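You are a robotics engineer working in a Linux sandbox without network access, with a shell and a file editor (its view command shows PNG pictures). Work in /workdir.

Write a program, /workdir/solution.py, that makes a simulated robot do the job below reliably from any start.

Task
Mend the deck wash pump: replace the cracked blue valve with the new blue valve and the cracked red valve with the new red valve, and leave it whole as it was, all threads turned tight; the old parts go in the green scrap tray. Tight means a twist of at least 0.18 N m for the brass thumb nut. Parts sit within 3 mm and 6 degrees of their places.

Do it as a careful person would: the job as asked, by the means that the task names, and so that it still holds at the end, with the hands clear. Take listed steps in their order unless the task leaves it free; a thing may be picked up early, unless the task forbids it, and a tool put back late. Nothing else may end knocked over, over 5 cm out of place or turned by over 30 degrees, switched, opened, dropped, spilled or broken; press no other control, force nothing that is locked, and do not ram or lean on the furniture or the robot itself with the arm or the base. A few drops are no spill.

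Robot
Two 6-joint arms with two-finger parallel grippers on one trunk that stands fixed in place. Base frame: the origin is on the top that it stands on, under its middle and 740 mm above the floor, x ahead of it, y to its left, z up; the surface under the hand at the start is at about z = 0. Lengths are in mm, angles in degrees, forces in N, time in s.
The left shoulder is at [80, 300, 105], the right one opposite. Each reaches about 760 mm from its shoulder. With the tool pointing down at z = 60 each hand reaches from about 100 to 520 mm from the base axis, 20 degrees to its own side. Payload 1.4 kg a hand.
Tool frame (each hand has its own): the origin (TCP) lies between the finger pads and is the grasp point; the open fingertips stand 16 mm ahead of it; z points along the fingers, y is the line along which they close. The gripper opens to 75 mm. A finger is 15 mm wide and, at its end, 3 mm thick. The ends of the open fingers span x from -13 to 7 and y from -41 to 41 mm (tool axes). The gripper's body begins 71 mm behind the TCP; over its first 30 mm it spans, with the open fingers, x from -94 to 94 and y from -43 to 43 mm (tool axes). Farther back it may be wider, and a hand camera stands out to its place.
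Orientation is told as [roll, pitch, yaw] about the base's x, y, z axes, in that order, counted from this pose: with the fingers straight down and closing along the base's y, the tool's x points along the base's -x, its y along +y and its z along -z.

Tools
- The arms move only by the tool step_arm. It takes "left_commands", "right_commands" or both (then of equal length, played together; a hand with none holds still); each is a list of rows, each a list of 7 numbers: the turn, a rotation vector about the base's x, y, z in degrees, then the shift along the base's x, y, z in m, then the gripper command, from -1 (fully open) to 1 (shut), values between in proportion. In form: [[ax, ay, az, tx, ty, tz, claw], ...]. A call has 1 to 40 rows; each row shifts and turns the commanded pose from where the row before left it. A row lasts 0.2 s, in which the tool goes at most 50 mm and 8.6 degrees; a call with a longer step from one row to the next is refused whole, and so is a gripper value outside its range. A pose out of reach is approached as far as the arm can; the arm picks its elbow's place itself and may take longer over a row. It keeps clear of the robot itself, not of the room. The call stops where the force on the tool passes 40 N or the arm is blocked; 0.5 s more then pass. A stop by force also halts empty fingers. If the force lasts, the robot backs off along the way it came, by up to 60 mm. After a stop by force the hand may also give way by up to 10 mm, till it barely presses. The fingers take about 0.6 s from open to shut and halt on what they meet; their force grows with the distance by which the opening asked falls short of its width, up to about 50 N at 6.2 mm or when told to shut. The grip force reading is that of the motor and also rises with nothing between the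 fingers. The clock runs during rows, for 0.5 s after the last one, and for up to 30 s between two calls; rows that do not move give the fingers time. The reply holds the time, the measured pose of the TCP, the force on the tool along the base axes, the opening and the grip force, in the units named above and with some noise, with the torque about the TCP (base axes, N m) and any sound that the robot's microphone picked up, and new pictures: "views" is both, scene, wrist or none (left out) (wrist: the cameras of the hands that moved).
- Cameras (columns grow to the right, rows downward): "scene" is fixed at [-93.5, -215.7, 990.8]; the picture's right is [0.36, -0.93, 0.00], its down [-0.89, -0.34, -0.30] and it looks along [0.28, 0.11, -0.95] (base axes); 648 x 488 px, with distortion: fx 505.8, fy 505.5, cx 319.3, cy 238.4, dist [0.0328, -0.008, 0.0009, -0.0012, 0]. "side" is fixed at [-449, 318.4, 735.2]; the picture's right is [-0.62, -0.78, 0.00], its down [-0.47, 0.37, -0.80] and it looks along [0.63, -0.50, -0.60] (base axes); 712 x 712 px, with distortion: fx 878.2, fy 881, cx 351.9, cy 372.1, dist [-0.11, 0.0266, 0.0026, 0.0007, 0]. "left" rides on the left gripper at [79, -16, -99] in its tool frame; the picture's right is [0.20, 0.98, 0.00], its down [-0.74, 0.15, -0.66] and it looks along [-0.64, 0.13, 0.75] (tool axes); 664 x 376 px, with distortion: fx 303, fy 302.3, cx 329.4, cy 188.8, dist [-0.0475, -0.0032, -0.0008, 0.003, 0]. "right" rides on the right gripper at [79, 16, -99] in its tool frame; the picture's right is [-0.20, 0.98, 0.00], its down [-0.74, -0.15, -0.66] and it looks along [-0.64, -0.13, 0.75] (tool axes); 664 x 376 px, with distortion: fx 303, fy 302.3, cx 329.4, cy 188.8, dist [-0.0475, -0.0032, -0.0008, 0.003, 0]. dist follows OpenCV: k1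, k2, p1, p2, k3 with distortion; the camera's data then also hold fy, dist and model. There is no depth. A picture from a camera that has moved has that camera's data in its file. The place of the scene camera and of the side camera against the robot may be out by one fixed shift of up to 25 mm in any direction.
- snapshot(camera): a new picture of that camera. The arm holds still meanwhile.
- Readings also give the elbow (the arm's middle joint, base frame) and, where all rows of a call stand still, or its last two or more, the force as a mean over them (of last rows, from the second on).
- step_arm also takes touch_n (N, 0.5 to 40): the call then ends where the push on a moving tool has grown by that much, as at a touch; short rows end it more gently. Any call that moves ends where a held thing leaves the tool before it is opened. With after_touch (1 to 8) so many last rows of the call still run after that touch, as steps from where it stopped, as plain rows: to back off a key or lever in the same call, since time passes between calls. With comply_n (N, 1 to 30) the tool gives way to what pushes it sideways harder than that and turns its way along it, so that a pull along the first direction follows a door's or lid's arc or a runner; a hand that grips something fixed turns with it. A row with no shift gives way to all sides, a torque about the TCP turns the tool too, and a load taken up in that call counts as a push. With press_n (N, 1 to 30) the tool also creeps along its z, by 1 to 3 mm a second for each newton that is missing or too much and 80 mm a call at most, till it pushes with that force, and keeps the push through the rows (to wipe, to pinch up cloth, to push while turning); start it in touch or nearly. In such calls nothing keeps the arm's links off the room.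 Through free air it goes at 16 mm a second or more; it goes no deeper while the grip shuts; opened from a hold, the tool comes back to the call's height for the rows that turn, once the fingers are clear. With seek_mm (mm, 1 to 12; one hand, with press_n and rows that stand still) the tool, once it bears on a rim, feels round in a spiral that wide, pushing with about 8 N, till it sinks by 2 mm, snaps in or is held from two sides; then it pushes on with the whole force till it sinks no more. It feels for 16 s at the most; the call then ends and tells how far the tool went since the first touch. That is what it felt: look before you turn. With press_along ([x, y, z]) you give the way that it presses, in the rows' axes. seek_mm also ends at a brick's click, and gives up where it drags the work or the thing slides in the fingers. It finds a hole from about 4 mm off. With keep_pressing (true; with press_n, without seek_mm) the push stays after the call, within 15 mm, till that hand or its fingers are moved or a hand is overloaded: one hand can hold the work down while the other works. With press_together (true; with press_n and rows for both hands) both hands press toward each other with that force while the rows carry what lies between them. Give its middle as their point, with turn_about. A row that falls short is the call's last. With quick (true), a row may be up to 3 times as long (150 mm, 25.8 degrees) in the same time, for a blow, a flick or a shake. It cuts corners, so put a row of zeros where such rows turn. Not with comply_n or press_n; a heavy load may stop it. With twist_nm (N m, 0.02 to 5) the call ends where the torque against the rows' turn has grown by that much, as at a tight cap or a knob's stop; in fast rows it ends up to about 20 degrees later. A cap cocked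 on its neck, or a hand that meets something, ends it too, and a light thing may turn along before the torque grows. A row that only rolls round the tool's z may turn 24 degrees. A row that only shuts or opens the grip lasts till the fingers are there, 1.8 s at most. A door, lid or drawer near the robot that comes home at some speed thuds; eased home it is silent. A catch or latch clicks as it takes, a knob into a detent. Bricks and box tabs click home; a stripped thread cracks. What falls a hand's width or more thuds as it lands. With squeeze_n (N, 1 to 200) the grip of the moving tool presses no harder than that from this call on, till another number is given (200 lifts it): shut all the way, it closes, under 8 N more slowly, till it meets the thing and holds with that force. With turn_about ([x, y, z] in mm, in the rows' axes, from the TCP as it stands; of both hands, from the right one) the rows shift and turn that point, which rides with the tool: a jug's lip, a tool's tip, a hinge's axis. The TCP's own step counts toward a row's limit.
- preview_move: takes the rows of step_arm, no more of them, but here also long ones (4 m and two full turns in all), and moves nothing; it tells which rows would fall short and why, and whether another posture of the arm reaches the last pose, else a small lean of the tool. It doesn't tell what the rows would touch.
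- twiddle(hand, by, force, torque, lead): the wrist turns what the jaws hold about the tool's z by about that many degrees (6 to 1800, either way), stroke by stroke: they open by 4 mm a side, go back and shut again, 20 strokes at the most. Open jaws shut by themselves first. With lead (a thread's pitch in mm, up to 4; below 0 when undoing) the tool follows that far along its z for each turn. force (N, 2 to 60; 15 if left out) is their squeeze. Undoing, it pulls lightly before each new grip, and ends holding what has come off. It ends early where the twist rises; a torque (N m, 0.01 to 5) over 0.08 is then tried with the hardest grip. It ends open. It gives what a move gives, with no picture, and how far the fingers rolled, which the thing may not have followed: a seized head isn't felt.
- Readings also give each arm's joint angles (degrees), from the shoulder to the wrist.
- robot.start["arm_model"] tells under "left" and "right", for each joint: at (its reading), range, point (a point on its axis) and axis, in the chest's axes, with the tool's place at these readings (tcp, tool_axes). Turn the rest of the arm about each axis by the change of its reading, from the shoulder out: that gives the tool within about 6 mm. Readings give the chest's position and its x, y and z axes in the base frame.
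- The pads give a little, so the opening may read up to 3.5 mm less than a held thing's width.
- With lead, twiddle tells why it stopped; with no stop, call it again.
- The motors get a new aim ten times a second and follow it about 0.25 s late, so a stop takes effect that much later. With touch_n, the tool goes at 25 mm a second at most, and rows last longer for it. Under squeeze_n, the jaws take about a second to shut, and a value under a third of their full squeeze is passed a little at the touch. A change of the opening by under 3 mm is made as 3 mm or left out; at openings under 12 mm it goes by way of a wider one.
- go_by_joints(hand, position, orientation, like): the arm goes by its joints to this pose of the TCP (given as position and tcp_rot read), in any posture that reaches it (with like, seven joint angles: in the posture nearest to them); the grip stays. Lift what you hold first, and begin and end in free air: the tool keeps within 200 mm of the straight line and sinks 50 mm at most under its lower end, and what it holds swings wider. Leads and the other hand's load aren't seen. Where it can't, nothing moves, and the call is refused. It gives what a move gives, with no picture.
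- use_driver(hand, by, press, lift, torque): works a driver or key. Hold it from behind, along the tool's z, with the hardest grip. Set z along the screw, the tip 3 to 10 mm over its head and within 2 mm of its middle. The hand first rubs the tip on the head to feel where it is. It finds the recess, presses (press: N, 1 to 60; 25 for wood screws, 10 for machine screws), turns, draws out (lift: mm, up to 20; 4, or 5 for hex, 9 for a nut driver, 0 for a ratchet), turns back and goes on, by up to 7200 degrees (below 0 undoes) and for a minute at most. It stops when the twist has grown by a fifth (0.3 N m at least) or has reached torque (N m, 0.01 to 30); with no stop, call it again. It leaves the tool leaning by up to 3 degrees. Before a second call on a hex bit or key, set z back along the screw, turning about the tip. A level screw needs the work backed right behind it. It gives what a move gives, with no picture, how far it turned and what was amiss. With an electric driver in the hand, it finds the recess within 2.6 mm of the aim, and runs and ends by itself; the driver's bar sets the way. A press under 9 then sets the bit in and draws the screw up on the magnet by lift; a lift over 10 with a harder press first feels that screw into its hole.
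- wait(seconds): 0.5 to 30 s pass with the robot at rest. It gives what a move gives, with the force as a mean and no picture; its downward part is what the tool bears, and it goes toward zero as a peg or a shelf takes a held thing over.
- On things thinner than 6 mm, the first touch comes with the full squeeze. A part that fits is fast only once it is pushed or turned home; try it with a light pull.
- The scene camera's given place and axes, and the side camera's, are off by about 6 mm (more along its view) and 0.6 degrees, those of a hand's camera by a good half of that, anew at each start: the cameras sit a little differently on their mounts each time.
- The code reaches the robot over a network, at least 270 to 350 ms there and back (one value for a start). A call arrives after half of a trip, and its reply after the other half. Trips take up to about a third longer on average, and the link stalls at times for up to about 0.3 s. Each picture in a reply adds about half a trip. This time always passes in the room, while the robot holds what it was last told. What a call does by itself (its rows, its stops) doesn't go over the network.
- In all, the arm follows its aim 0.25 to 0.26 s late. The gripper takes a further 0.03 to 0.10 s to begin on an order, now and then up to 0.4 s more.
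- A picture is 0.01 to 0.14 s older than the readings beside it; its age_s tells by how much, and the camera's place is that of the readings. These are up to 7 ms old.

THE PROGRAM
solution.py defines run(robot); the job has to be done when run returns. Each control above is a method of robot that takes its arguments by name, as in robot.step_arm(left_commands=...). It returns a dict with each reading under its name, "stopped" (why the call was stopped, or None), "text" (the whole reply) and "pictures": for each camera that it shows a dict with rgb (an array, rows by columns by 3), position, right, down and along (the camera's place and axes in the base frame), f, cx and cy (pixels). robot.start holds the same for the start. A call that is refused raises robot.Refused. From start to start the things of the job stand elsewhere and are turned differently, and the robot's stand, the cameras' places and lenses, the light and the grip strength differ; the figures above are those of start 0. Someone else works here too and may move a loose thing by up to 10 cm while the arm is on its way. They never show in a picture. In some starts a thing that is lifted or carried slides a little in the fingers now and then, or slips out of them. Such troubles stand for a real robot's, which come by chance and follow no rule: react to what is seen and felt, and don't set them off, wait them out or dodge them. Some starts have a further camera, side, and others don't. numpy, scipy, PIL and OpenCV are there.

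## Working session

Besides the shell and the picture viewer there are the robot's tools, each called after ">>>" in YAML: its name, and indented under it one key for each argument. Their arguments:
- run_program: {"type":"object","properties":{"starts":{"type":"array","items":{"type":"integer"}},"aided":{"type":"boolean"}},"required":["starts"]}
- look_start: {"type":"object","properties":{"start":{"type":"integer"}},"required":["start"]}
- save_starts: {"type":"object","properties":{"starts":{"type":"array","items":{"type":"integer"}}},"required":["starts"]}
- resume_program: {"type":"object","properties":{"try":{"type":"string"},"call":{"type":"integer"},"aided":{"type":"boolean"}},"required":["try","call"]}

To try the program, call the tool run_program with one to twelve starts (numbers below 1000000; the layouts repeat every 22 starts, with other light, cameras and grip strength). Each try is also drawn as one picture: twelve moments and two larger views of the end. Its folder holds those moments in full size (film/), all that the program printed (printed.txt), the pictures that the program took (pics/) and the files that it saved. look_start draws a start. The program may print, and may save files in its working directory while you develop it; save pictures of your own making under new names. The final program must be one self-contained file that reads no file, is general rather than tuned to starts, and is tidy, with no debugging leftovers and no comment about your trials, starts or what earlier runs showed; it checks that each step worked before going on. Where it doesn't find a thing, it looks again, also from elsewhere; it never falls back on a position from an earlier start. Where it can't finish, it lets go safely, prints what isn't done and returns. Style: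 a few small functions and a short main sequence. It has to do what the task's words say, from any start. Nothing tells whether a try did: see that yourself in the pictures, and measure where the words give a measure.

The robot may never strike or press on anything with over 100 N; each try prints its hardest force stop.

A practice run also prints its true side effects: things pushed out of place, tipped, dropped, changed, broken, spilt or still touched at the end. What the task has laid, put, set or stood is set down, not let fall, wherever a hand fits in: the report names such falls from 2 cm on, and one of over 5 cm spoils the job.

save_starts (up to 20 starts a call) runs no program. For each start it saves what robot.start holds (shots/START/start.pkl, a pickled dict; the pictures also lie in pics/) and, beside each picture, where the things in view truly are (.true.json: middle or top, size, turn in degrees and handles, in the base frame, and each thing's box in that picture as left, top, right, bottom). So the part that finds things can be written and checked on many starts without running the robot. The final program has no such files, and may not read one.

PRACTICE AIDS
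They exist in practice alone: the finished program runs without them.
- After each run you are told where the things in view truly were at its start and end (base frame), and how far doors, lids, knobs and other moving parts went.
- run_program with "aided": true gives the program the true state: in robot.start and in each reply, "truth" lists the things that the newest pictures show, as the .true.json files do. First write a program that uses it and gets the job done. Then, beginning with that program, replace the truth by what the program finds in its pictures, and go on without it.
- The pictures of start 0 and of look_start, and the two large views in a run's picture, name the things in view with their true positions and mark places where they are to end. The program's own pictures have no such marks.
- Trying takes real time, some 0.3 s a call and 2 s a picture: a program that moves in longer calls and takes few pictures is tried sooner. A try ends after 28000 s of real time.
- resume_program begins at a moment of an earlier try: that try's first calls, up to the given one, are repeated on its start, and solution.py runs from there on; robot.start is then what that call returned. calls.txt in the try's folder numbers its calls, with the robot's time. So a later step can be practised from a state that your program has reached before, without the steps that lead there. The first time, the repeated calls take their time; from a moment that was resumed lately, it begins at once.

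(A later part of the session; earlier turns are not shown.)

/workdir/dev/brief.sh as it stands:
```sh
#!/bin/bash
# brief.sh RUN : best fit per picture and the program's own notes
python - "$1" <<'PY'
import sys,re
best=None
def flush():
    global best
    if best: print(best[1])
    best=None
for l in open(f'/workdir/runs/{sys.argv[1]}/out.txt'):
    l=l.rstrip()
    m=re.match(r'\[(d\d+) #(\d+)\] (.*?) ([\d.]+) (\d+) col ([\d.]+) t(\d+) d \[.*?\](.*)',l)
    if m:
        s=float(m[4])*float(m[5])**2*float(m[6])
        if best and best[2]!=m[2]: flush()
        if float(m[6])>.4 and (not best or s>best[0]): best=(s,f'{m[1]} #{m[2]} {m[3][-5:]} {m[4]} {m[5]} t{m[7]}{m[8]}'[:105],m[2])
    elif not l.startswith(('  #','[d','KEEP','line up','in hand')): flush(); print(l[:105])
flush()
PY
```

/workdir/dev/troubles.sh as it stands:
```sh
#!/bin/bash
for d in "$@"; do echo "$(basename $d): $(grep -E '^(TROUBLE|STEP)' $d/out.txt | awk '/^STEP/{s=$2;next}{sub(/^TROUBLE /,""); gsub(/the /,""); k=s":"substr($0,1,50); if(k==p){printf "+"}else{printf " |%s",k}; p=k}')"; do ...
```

>>> run_program:
  starts: [144,145,146,147,148,149,150,151,152,153,154,155]
  aided: true

```text
start 144: the program ran to its end; ended at 1110 s after 508 calls; force stops 0; side effects: none; picture: runs/038_start144/film.png
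truly, at the start (base frame, mm): deck wash pump middle [154.0, -37.0, 65.0], turned -85.0 degrees; new blue valve middle [-1.0, -150.0, 13.0], turned -121.0 degrees; new red valve middle [75.0, -167.0, 13.0], turned -63.0 degrees; black pump head middle [157.0, -37.0, 120.0], turned -85.0 degrees; brass thumb nut middle [152.0, 21.0, 130.0], turned -85.0 degrees; brass thumb nut middle [162.0, -95.0, 130.0], turned -85.0 degrees; green scrap tray top [177.0, -218.0, 4.0], turned 92.0 degrees; pump leaflet middle [377.0, 48.0, 133.0], turned -84.0 degrees; green scrap tray middle [177.0, -218.0, 13.0], turned -88.0 degrees; brown plug middle [292.0, -523.0, 7.0], turned 0.0 degrees; orange plug middle [249.0, -547.0, 7.0], turned 0.0 degrees; purple plug middle [206.0, -523.0, 7.0], turned 0.0 degrees; grey plug middle [163.0, -547.0, 7.0], turned 0.0 degrees
truly, at the end (base frame, mm): deck wash pump middle [157.0, -38.0, 65.0], turned -85.0 degrees; new blue valve middle [157.0, -15.0, 102.0], turned 155.0 degrees; new red valve middle [160.0, -61.0, 102.0], turned -88.0 degrees; black pump head middle [159.0, -39.0, 120.0], turned -85.0 degrees; brass thumb nut middle [154.0, 20.0, 130.0], turned 54.0 degrees; brass thumb nut middle [164.0, -96.0, 130.0], turned 55.0 degrees; cracked blue valve middle [190.0, -199.0, 17.0], turned 180.0 degrees; cracked red valve middle [175.0, -237.0, 17.0], turned -91.0 degrees; green scrap tray top [177.0, -218.0, 4.0], turned 92.0 degrees; green scrap tray middle [177.0, -218.0, 13.0], turned -88.0 degrees; purple plug middle [206.0, -523.0, 7.0], turned 0.0 degrees; brown plug middle [292.0, -523.0, 7.0], turned 0.0 degrees; orange plug middle [249.0, -547.0, 7.0], turned 0.0 degrees; pump leaflet middle [377.0, 48.0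, 133.0], turned -84.0 degrees; grey plug middle [163.0, -547.0, 7.0], turned 0.0 degrees
done

start 145: the program ran to its end; ended at 1286 s after 591 calls; force stops 0; side effects: none; picture: runs/038_start145/film.png
truly, at the start (base frame, mm): deck wash pump middle [163.0, -40.0, 65.0], turned -110.0 degrees; new blue valve middle [49.0, -168.0, 13.0], turned -68.0 degrees; new red valve middle [40.0, -70.0, 13.0], turned -122.0 degrees; black pump head middle [165.0, -41.0, 120.0], turned -110.0 degrees; brass thumb nut middle [186.0, 13.0, 130.0], turned -110.0 degrees; brass thumb nut middle [145.0, -95.0, 130.0], turned -110.0 degrees; green scrap tray top [217.0, -242.0, 4.0], turned 84.0 degrees; green scrap tray middle [217.0, -242.0, 13.0], turned -96.0 degrees; brown plug middle [342.0, -523.0, 7.0], turned 0.0 degrees; purple plug middle [256.0, -523.0, 7.0], turned 0.0 degrees; orange plug middle [299.0, -547.0, 7.0], turned 0.0 degrees; grey plug middle [213.0, -547.0, 7.0], turned 0.0 degrees; pump leaflet middle [449.0, -40.0, 133.0], turned -97.0 degrees
truly, at the end (base frame, mm): deck wash pump middle [163.0, -40.0, 65.0], turned -110.0 degrees; new blue valve middle [173.0, -20.0, 102.0], turned 147.0 degrees; new red valve middle [157.0, -63.0, 102.0], turned -35.0 degrees; black pump head middle [164.0, -40.0, 120.0], turned -110.0 degrees; brass thumb nut middle [185.0, 13.0, 130.0], turned 40.0 degrees; brass thumb nut middle [145.0, -95.0, 130.0], turned 62.0 degrees; cracked blue valve middle [223.0, -213.0, 17.0], turned -105.0 degrees; cracked red valve middle [239.0, -241.0, 14.0], turned -19.0 degrees; green scrap tray top [217.0, -242.0, 4.0], turned 84.0 degrees; green scrap tray middle [217.0, -242.0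, 13.0], turned -96.0 degrees; purple plug middle [256.0, -523.0, 7.0], turned 0.0 degrees; grey plug middle [213.0, -547.0, 7.0], turned 0.0 degrees; brown plug middle [342.0, -523.0, 7.0], turned 0.0 degrees; orange plug middle [299.0, -547.0, 7.0], turned 0.0 degrees; pump leaflet middle [449.0, -40.0, 133.0], turned -97.0 degrees
done

start 146: the program ran to its end; ended at 1173 s after 562 calls; force stops 0; side effects: none; picture: runs/038_start146/film.png
truly, at the start (base frame, mm): deck wash pump middle [147.0, -15.0, 65.0], turned -74.0 degrees; new blue valve middle [81.0, -139.0, 13.0], turned -86.0 degrees; new red valve middle [108.0, -183.0, 13.0], turned -91.0 degrees; black pump head middle [149.0, -14.0, 120.0], turned -74.0 degrees; brass thumb nut middle [133.0, 42.0, 130.0], turned -74.0 degrees; brass thumb nut middle [165.0, -70.0, 130.0], turned -74.0 degrees; green scrap tray top [243.0, -200.0, 4.0], turned 89.0 degrees; green scrap tray middle [243.0, -200.0, 13.0], turned -91.0 degrees; pump leaflet middle [439.0, -100.0, 133.0], turned -93.0 degrees; brown plug middle [342.0, -523.0, 7.0], turned 0.0 degrees; purple plug middle [256.0, -523.0, 7.0], turned 0.0 degrees; orange plug middle [299.0, -547.0, 7.0], turned 0.0 degrees; grey plug middle [213.0, -547.0, 7.0], turned 0.0 degrees
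truly, at the end (base frame, mm): deck wash pump middle [146.0, -16.0, 65.0], turned -75.0 degrees; new blue valve middle [142.0, 7.0, 102.0], turned -147.0 degrees; new red valve middle [154.0, -38.0, 102.0], turned 42.0 degrees; black pump head middle [148.0, -15.0, 120.0], turned -75.0 degrees; brass thumb nut middle [133.0, 41.0, 130.0], turned -160.0 degrees; brass thumb nut middle [164.0, -71.0, 130.0], turned 86.0 degrees; cracked blue valve middle [246.0, -180.0, 17.0], turned -165.0 degrees; cracked red valve middle [244.0, -222.0, 17.0], turned -89.0 degrees; green scrap tray top [243.0, -200.0, 4.0], turned 89.0 degrees; green scrap tray middle [243.0, -200.0, 13.0], turned -91.0 degrees; purple plug middle [256.0, -523.0, 7.0], turned 0.0 degrees; grey plug middle [213.0, -547.0, 7.0], turned 0.0 degrees; pump leaflet middle [439.0, -100.0, 133.0], turned -93.0 degrees; brown plug middle [342.0, -523.0, 7.0], turned 0.0 degrees; orange plug middle [299.0, -547.0, 7.0], turned 0.0 degrees
done

start 147: the program ran to its end; ended at 1055 s after 490 calls; force stops 0; side effects: none; picture: runs/038_start147/film.png
truly, at the start (base frame, mm): deck wash pump middle [153.0, -18.0, 65.0], turned -88.0 degrees; new blue valve middle [117.0, -250.0, 13.0], turned -93.0 degrees; new red valve middle [27.0, -167.0, 13.0], turned -63.0 degrees; black pump head middle [155.0, -18.0, 120.0], turned -88.0 degrees; brass thumb nut middle [154.0, 40.0, 130.0], turned -88.0 degrees; brass thumb nut middle [157.0, -76.0, 130.0], turned -88.0 degrees; green scrap tray top [221.0, -180.0, 4.0], turned 124.0 degrees; green scrap tray middle [221.0, -180.0, 13.0], turned -56.0 degrees; brown plug middle [342.0, -523.0, 7.0], turned 0.0 degrees; purple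 plug middle [256.0, -523.0, 7.0], turned 0.0 degrees; orange plug middle [299.0, -547.0, 7.0], turned 0.0 degrees; pump leaflet middle [494.0, -12.0, 133.0], turned -107.0 degrees; grey plug middle [213.0, -547.0, 7.0], turned 0.0 degrees
truly, at the end (base frame, mm): deck wash pump middle [152.0, -18.0, 65.0], turned -89.0 degrees; new blue valve middle [154.0, 4.0, 102.0], turned -107.0 degrees; new red valve middle [155.0, -41.0, 102.0], turned 103.0 degrees; black pump head middle [154.0, -18.0, 120.0], turned -89.0 degrees; brass thumb nut middle [154.0, 40.0, 130.0], turned 37.0 degrees; brass thumb nut middle [155.0, -76.0, 130.0], turned 83.0 degrees; cracked blue valve middle [212.0, -161.0, 17.0], turned -136.0 degrees; cracked red valve middle [236.0, -199.0, 17.0], turned -150.0 degrees; green scrap tray top [221.0, -180.0, 4.0], turned 124.0 degrees; green scrap tray middle [221.0, -180.0, 13.0], turned -56.0 degrees; purple plug middle [256.0, -523.0, 7.0], turned 0.0 degrees; grey plug middle [213.0, -547.0, 7.0], turned 0.0 degrees; brown plug middle [342.0, -523.0, 7.0], turned 0.0 degrees; orange plug middle [299.0, -547.0, 7.0], turned 0.0 degrees; pump leaflet middle [494.0, -12.0, 133.0], turned -107.0 degrees
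done

start 148: the program ran to its end; ended at 1112 s after 514 calls; force stops 0; side effects: none; picture: runs/038_start148/film.png
truly, at the start (base frame, mm): deck wash pump middle [173.0, -3.0, 65.0], turned -71.0 degrees; new blue valve middle [-22.0, -182.0, 13.0], turned -124.0 degrees; new red valve middle [68.0, -149.0, 13.0], turned -94.0 degrees; black pump head middle [175.0, -3.0, 120.0], turned -71.0 degrees; brass thumb nut middle [157.0, 52.0, 130.0], turned -71.0 degrees; brass thumb nut middle [194.0, -58.0, 130.0], turned -71.0 degrees; green scrap tray top [206.0, -212.0, 4.0], turned 96.0 degrees; pump leaflet middle [482.0, -110.0, 133.0], turned -87.0 degrees; green scrap tray middle [206.0, -212.0, 13.0], turned -84.0 degrees; brown plug middle [342.0, -523.0, 7.0], turned 0.0 degrees; purple plug middle [256.0, -523.0, 7.0], turned 0.0 degrees; orange plug middle [299.0, -547.0, 7.0], turned 0.0 degrees; grey plug middle [213.0, -547.0, 7.0], turned 0.0 degrees
truly, at the end (base frame, mm): deck wash pump middle [174.0, -3.0, 65.0], turned -72.0 degrees; new blue valve middle [169.0, 19.0, 102.0], turned 44.0 degrees; black pump head middle [175.0, -2.0, 120.0], turned -72.0 degrees; brass thumb nut middle [158.0, 53.0, 130.0], turned 57.0 degrees; brass thumb nut middle [194.0, -57.0, 130.0], turned 92.0 degrees; cracked blue valve middle [205.0, -182.0, 17.0], turned -88.0 degrees; cracked red valve middle [210.0, -229.0, 17.0], turned -90.0 degrees; green scrap tray top [206.0, -212.0, 4.0], turned 96.0 degrees; green scrap tray middle [206.0, -212.0, 13.0], turned -84.0 degrees; purple plug middle [256.0, -523.0, 7.0], turned 0.0 degrees; grey plug middle [213.0, -547.0, 7.0], turned 0.0 degrees; brown plug middle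 [342.0, -523.0, 7.0], turned 0.0 degrees; orange plug middle [299.0, -547.0, 7.0], turned 0.0 degrees; pump leaflet middle [482.0, -110.0, 133.0], turned -87.0 degrees
done

start 149: the program ran to its end; ended at 1187 s after 569 calls; force stops 0; side effects: none; picture: runs/038_start149/film.png
truly, at the start (base frame, mm): deck wash pump middle [140.0, -38.0, 65.0], turned -107.0 degrees; new blue valve middle [-70.0, -85.0, 13.0], turned -118.0 degrees; new red valve middle [30.0, -135.0, 13.0], turned -92.0 degrees; black pump head middle [142.0, -38.0, 120.0], turned -107.0 degrees; brass thumb nut middle [159.0, 17.0, 130.0], turned -107.0 degrees; brass thumb nut middle [126.0, -94.0, 130.0], turned -107.0 degrees; green scrap tray top [204.0, -217.0, 4.0], turned 84.0 degrees; green scrap tray middle [204.0, -217.0, 13.0], turned -96.0 degrees; pump leaflet middle [447.0, 47.0, 133.0], turned -111.0 degrees; brown plug middle [292.0, -523.0, 7.0], turned 0.0 degrees; orange plug middle [249.0, -547.0, 7.0], turned 0.0 degrees; purple plug middle [206.0, -523.0, 7.0], turned 0.0 degrees; grey plug middle [163.0, -547.0, 7.0], turned 0.0 degrees
truly, at the end (base frame, mm): deck wash pump middle [139.0, -38.0, 65.0], turned -107.0 degrees; new blue valve middle [148.0, -16.0, 102.0], turned 15.0 degrees; new red valve middle [135.0, -60.0, 102.0], turned -167.0 degrees; black pump head middle [141.0, -38.0, 120.0], turned -107.0 degrees; brass thumb nut middle [159.0, 17.0, 130.0], turned 16.0 degrees; brass thumb nut middle [125.0, -94.0, 130.0], turned 61.0 degrees; cracked blue valve middle [215.0, -196.0, 17.0], turned 180.0 degrees; cracked red valve middle [201.0, -234.0, 17.0], turned -90.0 degrees; green scrap tray top [204.0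, -217.0, 4.0], turned 84.0 degrees; green scrap tray middle [204.0, -217.0, 13.0], turned -96.0 degrees; purple plug middle [206.0, -523.0, 7.0], turned 0.0 degrees; brown plug middle [292.0, -523.0, 7.0], turned 0.0 degrees; orange plug middle [249.0, -547.0, 7.0], turned 0.0 degrees; grey plug middle [163.0, -547.0, 7.0], turned 0.0 degrees; pump leaflet middle [447.0, 47.0, 133.0], turned -111.0 degrees
done

start 150: the program ran to its end; ended at 1034 s after 500 calls; force stops 0; side effects: none; picture: runs/038_start150/film.png
truly, at the start (base frame, mm): deck wash pump middle [140.0, -11.0, 65.0], turned -70.0 degrees; new blue valve middle [-18.0, -84.0, 13.0], turned -119.0 degrees; new red valve middle [59.0, -154.0, 13.0], turned -59.0 degrees; black pump head middle [142.0, -10.0, 120.0], turned -70.0 degrees; brass thumb nut middle [123.0, 44.0, 130.0], turned -70.0 degrees; brass thumb nut middle [162.0, -65.0, 130.0], turned -70.0 degrees; green scrap tray top [215.0, -205.0, 4.0], turned 107.0 degrees; green scrap tray middle [215.0, -205.0, 13.0], turned -73.0 degrees; brown plug middle [342.0, -523.0, 7.0], turned 0.0 degrees; pump leaflet middle [442.0, -11.0, 133.0], turned -81.0 degrees; purple plug middle [256.0, -523.0, 7.0], turned 0.0 degrees; orange plug middle [299.0, -547.0, 7.0], turned 0.0 degrees; grey plug middle [213.0, -547.0, 7.0], turned 0.0 degrees
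truly, at the end (base frame, mm): deck wash pump middle [141.0, -11.0, 65.0], turned -71.0 degrees; new blue valve middle [136.0, 11.0, 102.0], turned 155.0 degrees; new red valve middle [151.0, -32.0, 102.0], turned -74.0 degrees; black pump head middle [143.0, -9.0, 120.0], turned -71.0 degrees; brass thumb nut middle [125.0, 45.0, 130.0], turned 62.0 degrees; brass thumb nut middle [162.0, -65.0, 130.0], turned 98.0 degrees; cracked blue valve middle [209.0, -180.0, 17.0], turned -75.0 degrees; cracked red valve middle [221.0, -223.0, 17.0], turned -74.0 degrees; green scrap tray top [215.0, -205.0, 4.0], turned 107.0 degrees; green scrap tray middle [215.0, -205.0, 13.0], turned -73.0 degrees; purple plug middle [256.0, -523.0, 7.0], turned 0.0 degrees; grey plug middle [213.0, -547.0, 7.0], turned 0.0 degrees; brown plug middle [342.0, -523.0, 7.0], turned 0.0 degrees; orange plug middle [299.0, -547.0, 7.0], turned 0.0 degrees; pump leaflet middle [442.0, -11.0, 133.0], turned -81.0 degrees
done

start 151: the program ran to its end; ended at 1094 s after 514 calls; force stops 0; side effects: none; picture: runs/038_start151/film.png
truly, at the start (base frame, mm): deck wash pump middle [151.0, -48.0, 65.0], turned -73.0 degrees; new blue valve middle [-61.0, -136.0, 13.0], turned -109.0 degrees; new red valve middle [46.0, -176.0, 13.0], turned -67.0 degrees; black pump head middle [154.0, -47.0, 120.0], turned -73.0 degrees; brass thumb nut middle [137.0, 8.0, 130.0], turned -73.0 degrees; brass thumb nut middle [171.0, -103.0, 130.0], turned -73.0 degrees; green scrap tray top [181.0, -258.0, 4.0], turned 74.0 degrees; green scrap tray middle [181.0, -258.0, 13.0], turned -106.0 degrees; brown plug middle [292.0, -523.0, 7.0], turned 0.0 degrees; pump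 leaflet middle [408.0, 0.0, 133.0], turned -93.0 degrees; orange plug middle [249.0, -547.0, 7.0], turned 0.0 degrees; purple plug middle [206.0, -523.0, 7.0], turned 0.0 degrees; grey plug middle [163.0, -547.0, 7.0], turned 0.0 degrees
truly, at the end (base frame, mm): deck wash pump middle [152.0, -48.0, 65.0], turned -74.0 degrees; new blue valve middle [147.0, -26.0, 102.0], turned 165.0 degrees; new red valve middle [160.0, -70.0, 102.0], turned 131.0 degrees; black pump head middle [153.0, -47.0, 120.0], turned -73.0 degrees; brass thumb nut middle [138.0, 8.0, 130.0], turned 39.0 degrees; brass thumb nut middle [170.0, -103.0, 130.0], turned 93.0 degrees; cracked blue valve middle [189.0, -230.0, 17.0], turned -104.0 degrees; cracked red valve middle [176.0, -278.0, 17.0], turned -104.0 degrees; green scrap tray top [181.0, -258.0, 4.0], turned 74.0 degrees; green scrap tray middle [181.0, -258.0, 13.0], turned -106.0 degrees; purple plug middle [206.0, -523.0, 7.0], turned 0.0 degrees; brown plug middle [292.0, -523.0, 7.0], turned 0.0 degrees; orange plug middle [249.0, -547.0, 7.0], turned 0.0 degrees; grey plug middle [163.0, -547.0, 7.0], turned 0.0 degrees; pump leaflet middle [408.0, 0.0, 133.0], turned -93.0 degrees
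done

start 152: the program ran to its end; ended at 2041 s after 974 calls; force stops 0; side effects: none; picture: runs/038_start152/film.png
truly, at the start (base frame, mm): deck wash pump middle [142.0, -27.0, 65.0], turned -106.0 degrees; new blue valve middle [-46.0, -161.0, 13.0], turned -120.0 degrees; new red valve middle [98.0, -152.0, 13.0], turned -95.0 degrees; black pump head middle [145.0, -28.0, 120.0], turned -106.0 degrees; brass thumb nut middle [161.0, 28.0, 130.0], turned -106.0 degrees; brass thumb nut middle [129.0, -84.0, 130.0], turned -106.0 degrees; green scrap tray top [195.0, -213.0, 4.0], turned 93.0 degrees; green scrap tray middle [195.0, -213.0, 13.0], turned -87.0 degrees; brown plug middle [292.0, -523.0, 7.0], turned 0.0 degrees; pump leaflet middle [422.0, 7.0, 133.0], turned -83.0 degrees; orange plug middle [249.0, -547.0, 7.0], turned 0.0 degrees; purple plug middle [206.0, -523.0, 7.0], turned 0.0 degrees; grey plug middle [163.0, -547.0, 7.0], turned 0.0 degrees
truly, at the end (base frame, mm): deck wash pump middle [142.0, -27.0, 65.0], turned -107.0 degrees; new blue valve middle [152.0, -6.0, 102.0], turned 131.0 degrees; new red valve middle [138.0, -50.0, 102.0], turned -175.0 degrees; black pump head middle [145.0, -27.0, 120.0], turned -107.0 degrees; brass thumb nut middle [162.0, 28.0, 130.0], turned -29.0 degrees; cracked blue valve middle [204.0, -193.0, 17.0], turned -180.0 degrees; cracked red valve middle [196.0, -229.0, 17.0], turned -89.0 degrees; green scrap tray top [195.0, -213.0, 4.0], turned 93.0 degrees; green scrap tray middle [195.0, -213.0, 13.0], turned -87.0 degrees; purple plug middle [206.0, -523.0, 7.0], turned 0.0 degrees; brown plug middle [292.0, -523.0, 7.0], turned 0.0 degrees; orange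 plug middle [249.0, -547.0, 7.0], turned 0.0 degrees; grey plug middle [163.0, -547.0, 7.0], turned 0.0 degrees; pump leaflet middle [422.0, 7.0, 133.0], turned -83.0 degrees
FAILED step 11  fetch
  File "h_job", line 66, in pick
  File "f_arm", line 279, in approach
<run_path>.OutOfReach: the right hand finds no way in for the thumb nut

start 153: the program ran to its end; ended at 1079 s after 487 calls; force stops 0; side effects: none; picture: runs/038_start153/film.png
truly, at the start (base frame, mm): deck wash pump middle [150.0, -24.0, 65.0], turned -98.0 degrees; new blue valve middle [13.0, -188.0, 13.0], turned -76.0 degrees; new red valve middle [120.0, -224.0, 13.0], turned -57.0 degrees; black pump head middle [152.0, -24.0, 120.0], turned -98.0 degrees; brass thumb nut middle [161.0, 33.0, 130.0], turned -98.0 degrees; brass thumb nut middle [144.0, -82.0, 130.0], turned -98.0 degrees; green scrap tray top [209.0, -256.0, 4.0], turned 79.0 degrees; green scrap tray middle [209.0, -256.0, 13.0], turned -101.0 degrees; pump leaflet middle [456.0, 35.0, 133.0], turned -100.0 degrees; brown plug middle [292.0, -523.0, 7.0], turned 0.0 degrees; orange plug middle [249.0, -547.0, 7.0], turned 0.0 degrees; purple plug middle [206.0, -523.0, 7.0], turned 0.0 degrees; grey plug middle [163.0, -547.0, 7.0], turned 0.0 degrees
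truly, at the end (base frame, mm): deck wash pump middle [151.0, -24.0, 65.0], turned -99.0 degrees; new blue valve middle [157.0, -2.0, 102.0], turned 96.0 degrees; black pump head middle [153.0, -24.0, 120.0], turned -99.0 degrees; brass thumb nut middle [163.0, 33.0, 130.0], turned 53.0 degrees; brass thumb nut middle [144.0, -82.0, 130.0], turned -13.0 degrees; cracked blue valve middle [217.0, -231.0, 17.0], turned -105.0 degrees; cracked red valve middle [207.0, -274.0, 17.0], turned -105.0 degrees; green scrap tray top [209.0, -256.0, 4.0], turned 79.0 degrees; green scrap tray middle [209.0, -256.0, 13.0], turned -101.0 degrees; purple plug middle [206.0, -523.0, 7.0], turned 0.0 degrees; brown plug middle [292.0, -523.0, 7.0], turned 0.0 degrees; orange plug middle [249.0, -547.0, 7.0], turned 0.0 degrees; grey plug middle [163.0, -547.0, 7.0], turned 0.0 degrees; pump leaflet middle [456.0, 35.0, 133.0], turned -100.0 degrees
done

start 154: the program ran to its end; ended at 1098 s after 527 calls; force stops 0; side effects: none; picture: runs/038_start154/film.png
truly, at the start (base frame, mm): deck wash pump middle [199.0, -50.0, 65.0], turned -107.0 degrees; new blue valve middle [1.0, -126.0, 13.0], turned -89.0 degrees; new red valve middle [63.0, -74.0, 13.0], turned -58.0 degrees; black pump head middle [201.0, -50.0, 120.0], turned -107.0 degrees; brass thumb nut middle [218.0, 5.0, 130.0], turned -107.0 degrees; brass thumb nut middle [184.0, -106.0, 130.0], turned -107.0 degrees; green scrap tray top [241.0, -246.0, 4.0], turned 109.0 degrees; green scrap tray middle [241.0, -246.0, 13.0], turned -71.0 degrees; pump leaflet middle [467.0, -85.0, 133.0], turned -75.0 degrees; brown plug middle [342.0, -523.0, 7.0], turned 0.0 degrees; purple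 plug middle [256.0, -523.0, 7.0], turned 0.0 degrees; orange plug middle [299.0, -547.0, 7.0], turned 0.0 degrees; grey plug middle [213.0, -547.0, 7.0], turned 0.0 degrees
truly, at the end (base frame, mm): deck wash pump middle [199.0, -50.0, 65.0], turned -106.0 degrees; new blue valve middle [208.0, -29.0, 102.0], turned -177.0 degrees; new red valve middle [196.0, -73.0, 102.0], turned -43.0 degrees; black pump head middle [201.0, -50.0, 120.0], turned -106.0 degrees; brass thumb nut middle [218.0, 5.0, 130.0], turned 13.0 degrees; brass thumb nut middle [186.0, -107.0, 130.0], turned 92.0 degrees; cracked blue valve middle [243.0, -223.0, 17.0], turned -150.0 degrees; cracked red valve middle [253.0, -269.0, 17.0], turned -165.0 degrees; green scrap tray top [241.0, -246.0, 4.0], turned 109.0 degrees; green scrap tray middle [241.0, -246.0, 13.0], turned -71.0 degrees; purple plug middle [256.0, -523.0, 7.0], turned 0.0 degrees; grey plug middle [213.0, -547.0, 7.0], turned 0.0 degrees; brown plug middle [342.0, -523.0, 7.0], turned 0.0 degrees; orange plug middle [299.0, -547.0, 7.0], turned 0.0 degrees; pump leaflet middle [467.0, -85.0, 133.0], turned -75.0 degrees
done

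start 155: the program ran to its end; ended at 1101 s after 501 calls; force stops 0; side effects: none; picture: runs/038_start155/film.png
truly, at the start (base frame, mm): deck wash pump middle [164.0, -21.0, 65.0], turned -89.0 degrees; new blue valve middle [55.0, -108.0, 13.0], turned -88.0 degrees; new red valve middle [166.0, -163.0, 13.0], turned -82.0 degrees; black pump head middle [166.0, -21.0, 120.0], turned -89.0 degrees; brass thumb nut middle [165.0, 37.0, 130.0], turned -89.0 degrees; brass thumb nut middle [168.0, -79.0, 130.0], turned -89.0 degrees; green scrap tray top [203.0, -257.0, 4.0], turned 86.0 degrees; green scrap tray middle [203.0, -257.0, 13.0], turned -94.0 degrees; brown plug middle [342.0, -523.0, 7.0], turned 0.0 degrees; purple plug middle [256.0, -523.0, 7.0], turned 0.0 degrees; pump leaflet middle [497.0, -9.0, 133.0], turned -94.0 degrees; grey plug middle [213.0, -547.0, 7.0], turned 0.0 degrees
truly, at the end (base frame, mm): deck wash pump middle [165.0, -20.0, 65.0], turned -91.0 degrees; new blue valve middle [169.0, 3.0, 102.0], turned -31.0 degrees; new red valve middle [167.0, -43.0, 102.0], turned -26.0 degrees; black pump head middle [168.0, -19.0, 120.0], turned -91.0 degrees; brass thumb nut middle [169.0, 38.0, 130.0], turned 30.0 degrees; brass thumb nut middle [167.0, -78.0, 130.0], turned 59.0 degrees; cracked blue valve middle [203.0, -229.0, 17.0], turned -90.0 degrees; cracked red valve middle [202.0, -275.0, 17.0], turned -89.0 degrees; green scrap tray top [203.0, -257.0, 4.0], turned 86.0 degrees; green scrap tray middle [203.0, -257.0, 13.0], turned -94.0 degrees; purple plug middle [256.0, -523.0, 7.0], turned 0.0 degrees; grey plug middle [213.0, -547.0, 7.0], turned 0.0 degrees; brown plug middle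 [342.0, -523.0, 7.0], turned 0.0 degrees; orange plug middle [299.0, -547.0, 7.0], turned 0.0 degrees; pump leaflet middle [497.0, -9.0, 133.0], turned -94.0 degrees
done
```

```bash
cd /workdir; bash dev/troubles.sh runs/038_* | cut -c1-420; grep -E '^(fit in|sought)' runs/038_*/out.txt | awk '$NF>4' | cut -c1-70
```

```text
038_start144: 
038_start145:  |4:pump head has left fingers+ |7:cracked red valve has left fingers
038_start146:  |3:thumb nut has left fingers
038_start147: 
038_start148: 
038_start149:  |10:thumb nut has left fingers+
038_start150:  |5:scrap tray is not where it was
038_start151:  |11:thumb nut is not where it was
038_start152:  |9:pump is not where it was |10:thumb nut is not where it was |11:thumb nut has left fingers |11:right hand finds no way in for thumb nut |11:thumb nut is nowhere to be seen |11:right hand finds no way in for thumb nut |11:thumb nut is nowhere to be seen |11:right hand finds no way in for thumb nut |11:thumb nut is nowhere to be seen |11:right hand finds no way in for thumb nut |11:left hand finds no w
038_start153: 
038_start154: 
038_start155:  |8:new red valve is not where it was+
```

```bash
cd /workdir; ls runs | tail -15; W=170 bash dev/brief.sh 038_start152 | tail -50
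```

```text
036_start142
036_start143
037_start142
038_start144
038_start145
038_start146
038_start147
038_start148
038_start149
038_start150
038_start151
038_start152
038_start153
038_start154
038_start155
d180 #417 b nut 0.49 28 t0 true [162.0, 29.0, 139.0] y18 t1 err [ 1.9  0.6 -0.9]
on stud [-0.38  0.27  0.11 -0.93 -0.96  6.22] 6.991213113195272
first stroke 0.2392112740267862
d183 #452 b nut 0.51 37 t0 true [162.0, 28.0, 130.0] y-29 t0 err [ 0.6  1.7 -0.3]
nut [ 0.   -0.   -0.11 -0.4   0.18  0.  ]
STEP 11 fasten thumb nut
d184 #459 b nut 0.45 26 t0 true [261.0, -80.0, 8.0] y-57 t0 err [ 0.7 -0.1 -2.6]
d185 #464 b nut 0.44 31 t0 true [261.0, -80.0, 8.0] y-57 t0 err [ 0.5  0.  -2.9]
level True 1.7539986435611343 [ 0.08 -0.11 -0.05 -0.19 -0.31  2.25]
d186 #471 b nut 0.35 28 t0 true [261.0, -80.0, 8.0] y-57 t0 err [-0.9 -0.3 -1.3]
grasp miss [ 0.08 -0.11 -0.25 -1.11 -0.25 -0.45] lean [-0. -0.] lift 105
TROUBLE the thumb nut has left the fingers
d191 #484 b nut 0.56 10 t90 true [133.0, -76.0, 22.0] y-47 t90 err [ 4.5 -1.8  0.4]
d215 #511 b nut 0.40 9 t90 true [133.0, -76.0, 22.0] y-47 t90 err [ 6.  10.1 -0.1]
TROUBLE the right hand finds no way in for the thumb nut
TROUBLE the thumb nut is nowhere to be seen
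d249 #567 b nut 0.39 9 t90 true [133.0, -76.0, 22.0] y-47 t90 err [ 6.  10.1 -0.1]
TROUBLE the right hand finds no way in for the thumb nut
TROUBLE the thumb nut is nowhere to be seen
d283 #623 b nut 0.46 11 t90 true [133.0, -76.0, 22.0] y-47 t90 err [ 5.3  9.8 -0.1]
TROUBLE the right hand finds no way in for the thumb nut
TROUBLE the thumb nut is nowhere to be seen
d323 #688 b nut 0.38 9 t90 true [133.0, -76.0, 22.0] y-47 t90 err [ 5.5  9.9 -0.2]
TROUBLE the right hand finds no way in for the thumb nut
d339 #711 b nut 0.58 11 t90 true [133.0, -76.0, 22.0] y-47 t90 err [ 10.4 -17.2   0.2]
TROUBLE the left hand finds no way in for the thumb nut
d351 #727 b nut 0.39 9 t90 true [133.0, -76.0, 22.0] y-47 t90 err [ 6.7 10.3  0.1]
TROUBLE the right hand finds no way in for the thumb nut
TROUBLE the thumb nut is nowhere to be seen
d379 #774 b nut 0.57 10 t90 true [133.0, -76.0, 22.0] y-47 t90 err [ 4.2 -2.   0.2]
d391 #783 b nut 0.47 11 t90 true [133.0, -76.0, 22.0] y-47 t90 err [ 5.5 10.6  0.1]
TROUBLE the right hand finds no way in for the thumb nut
TROUBLE the thumb nut is nowhere to be seen
d431 #849 b nut 0.49 11 t90 true [133.0, -76.0, 22.0] y-47 t90 err [ 5.7 10.4  0. ]
TROUBLE the right hand finds no way in for the thumb nut
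TROUBLE the thumb nut is nowhere to be seen
d465 #905 b nut 0.41 9 t90 true [133.0, -76.0, 22.0] y-47 t90 err [ 5.7 10.6  0.1]
TROUBLE the right hand finds no way in for the thumb nut
TROUBLE the thumb nut is nowhere to be seen
d505 #971 b nut 0.41 10 t90 true [133.0, -76.0, 22.0] y-47 t90 err [ 4.5 10.5 -0.2]
TROUBLE the right hand finds no way in for the thumb nut
Traceback (most recent call last):
  File "dbg", line 46, in dev_run
  File "h_job", line 448, in persist
  File "h_job", line 431, in fasten
  File "h_job", line 183, in fetch
  File "h_job", line 66, in pick
  File "f_arm", line 279, in approach
<run_path>.OutOfReach: the right hand finds no way in for the thumb nut
```

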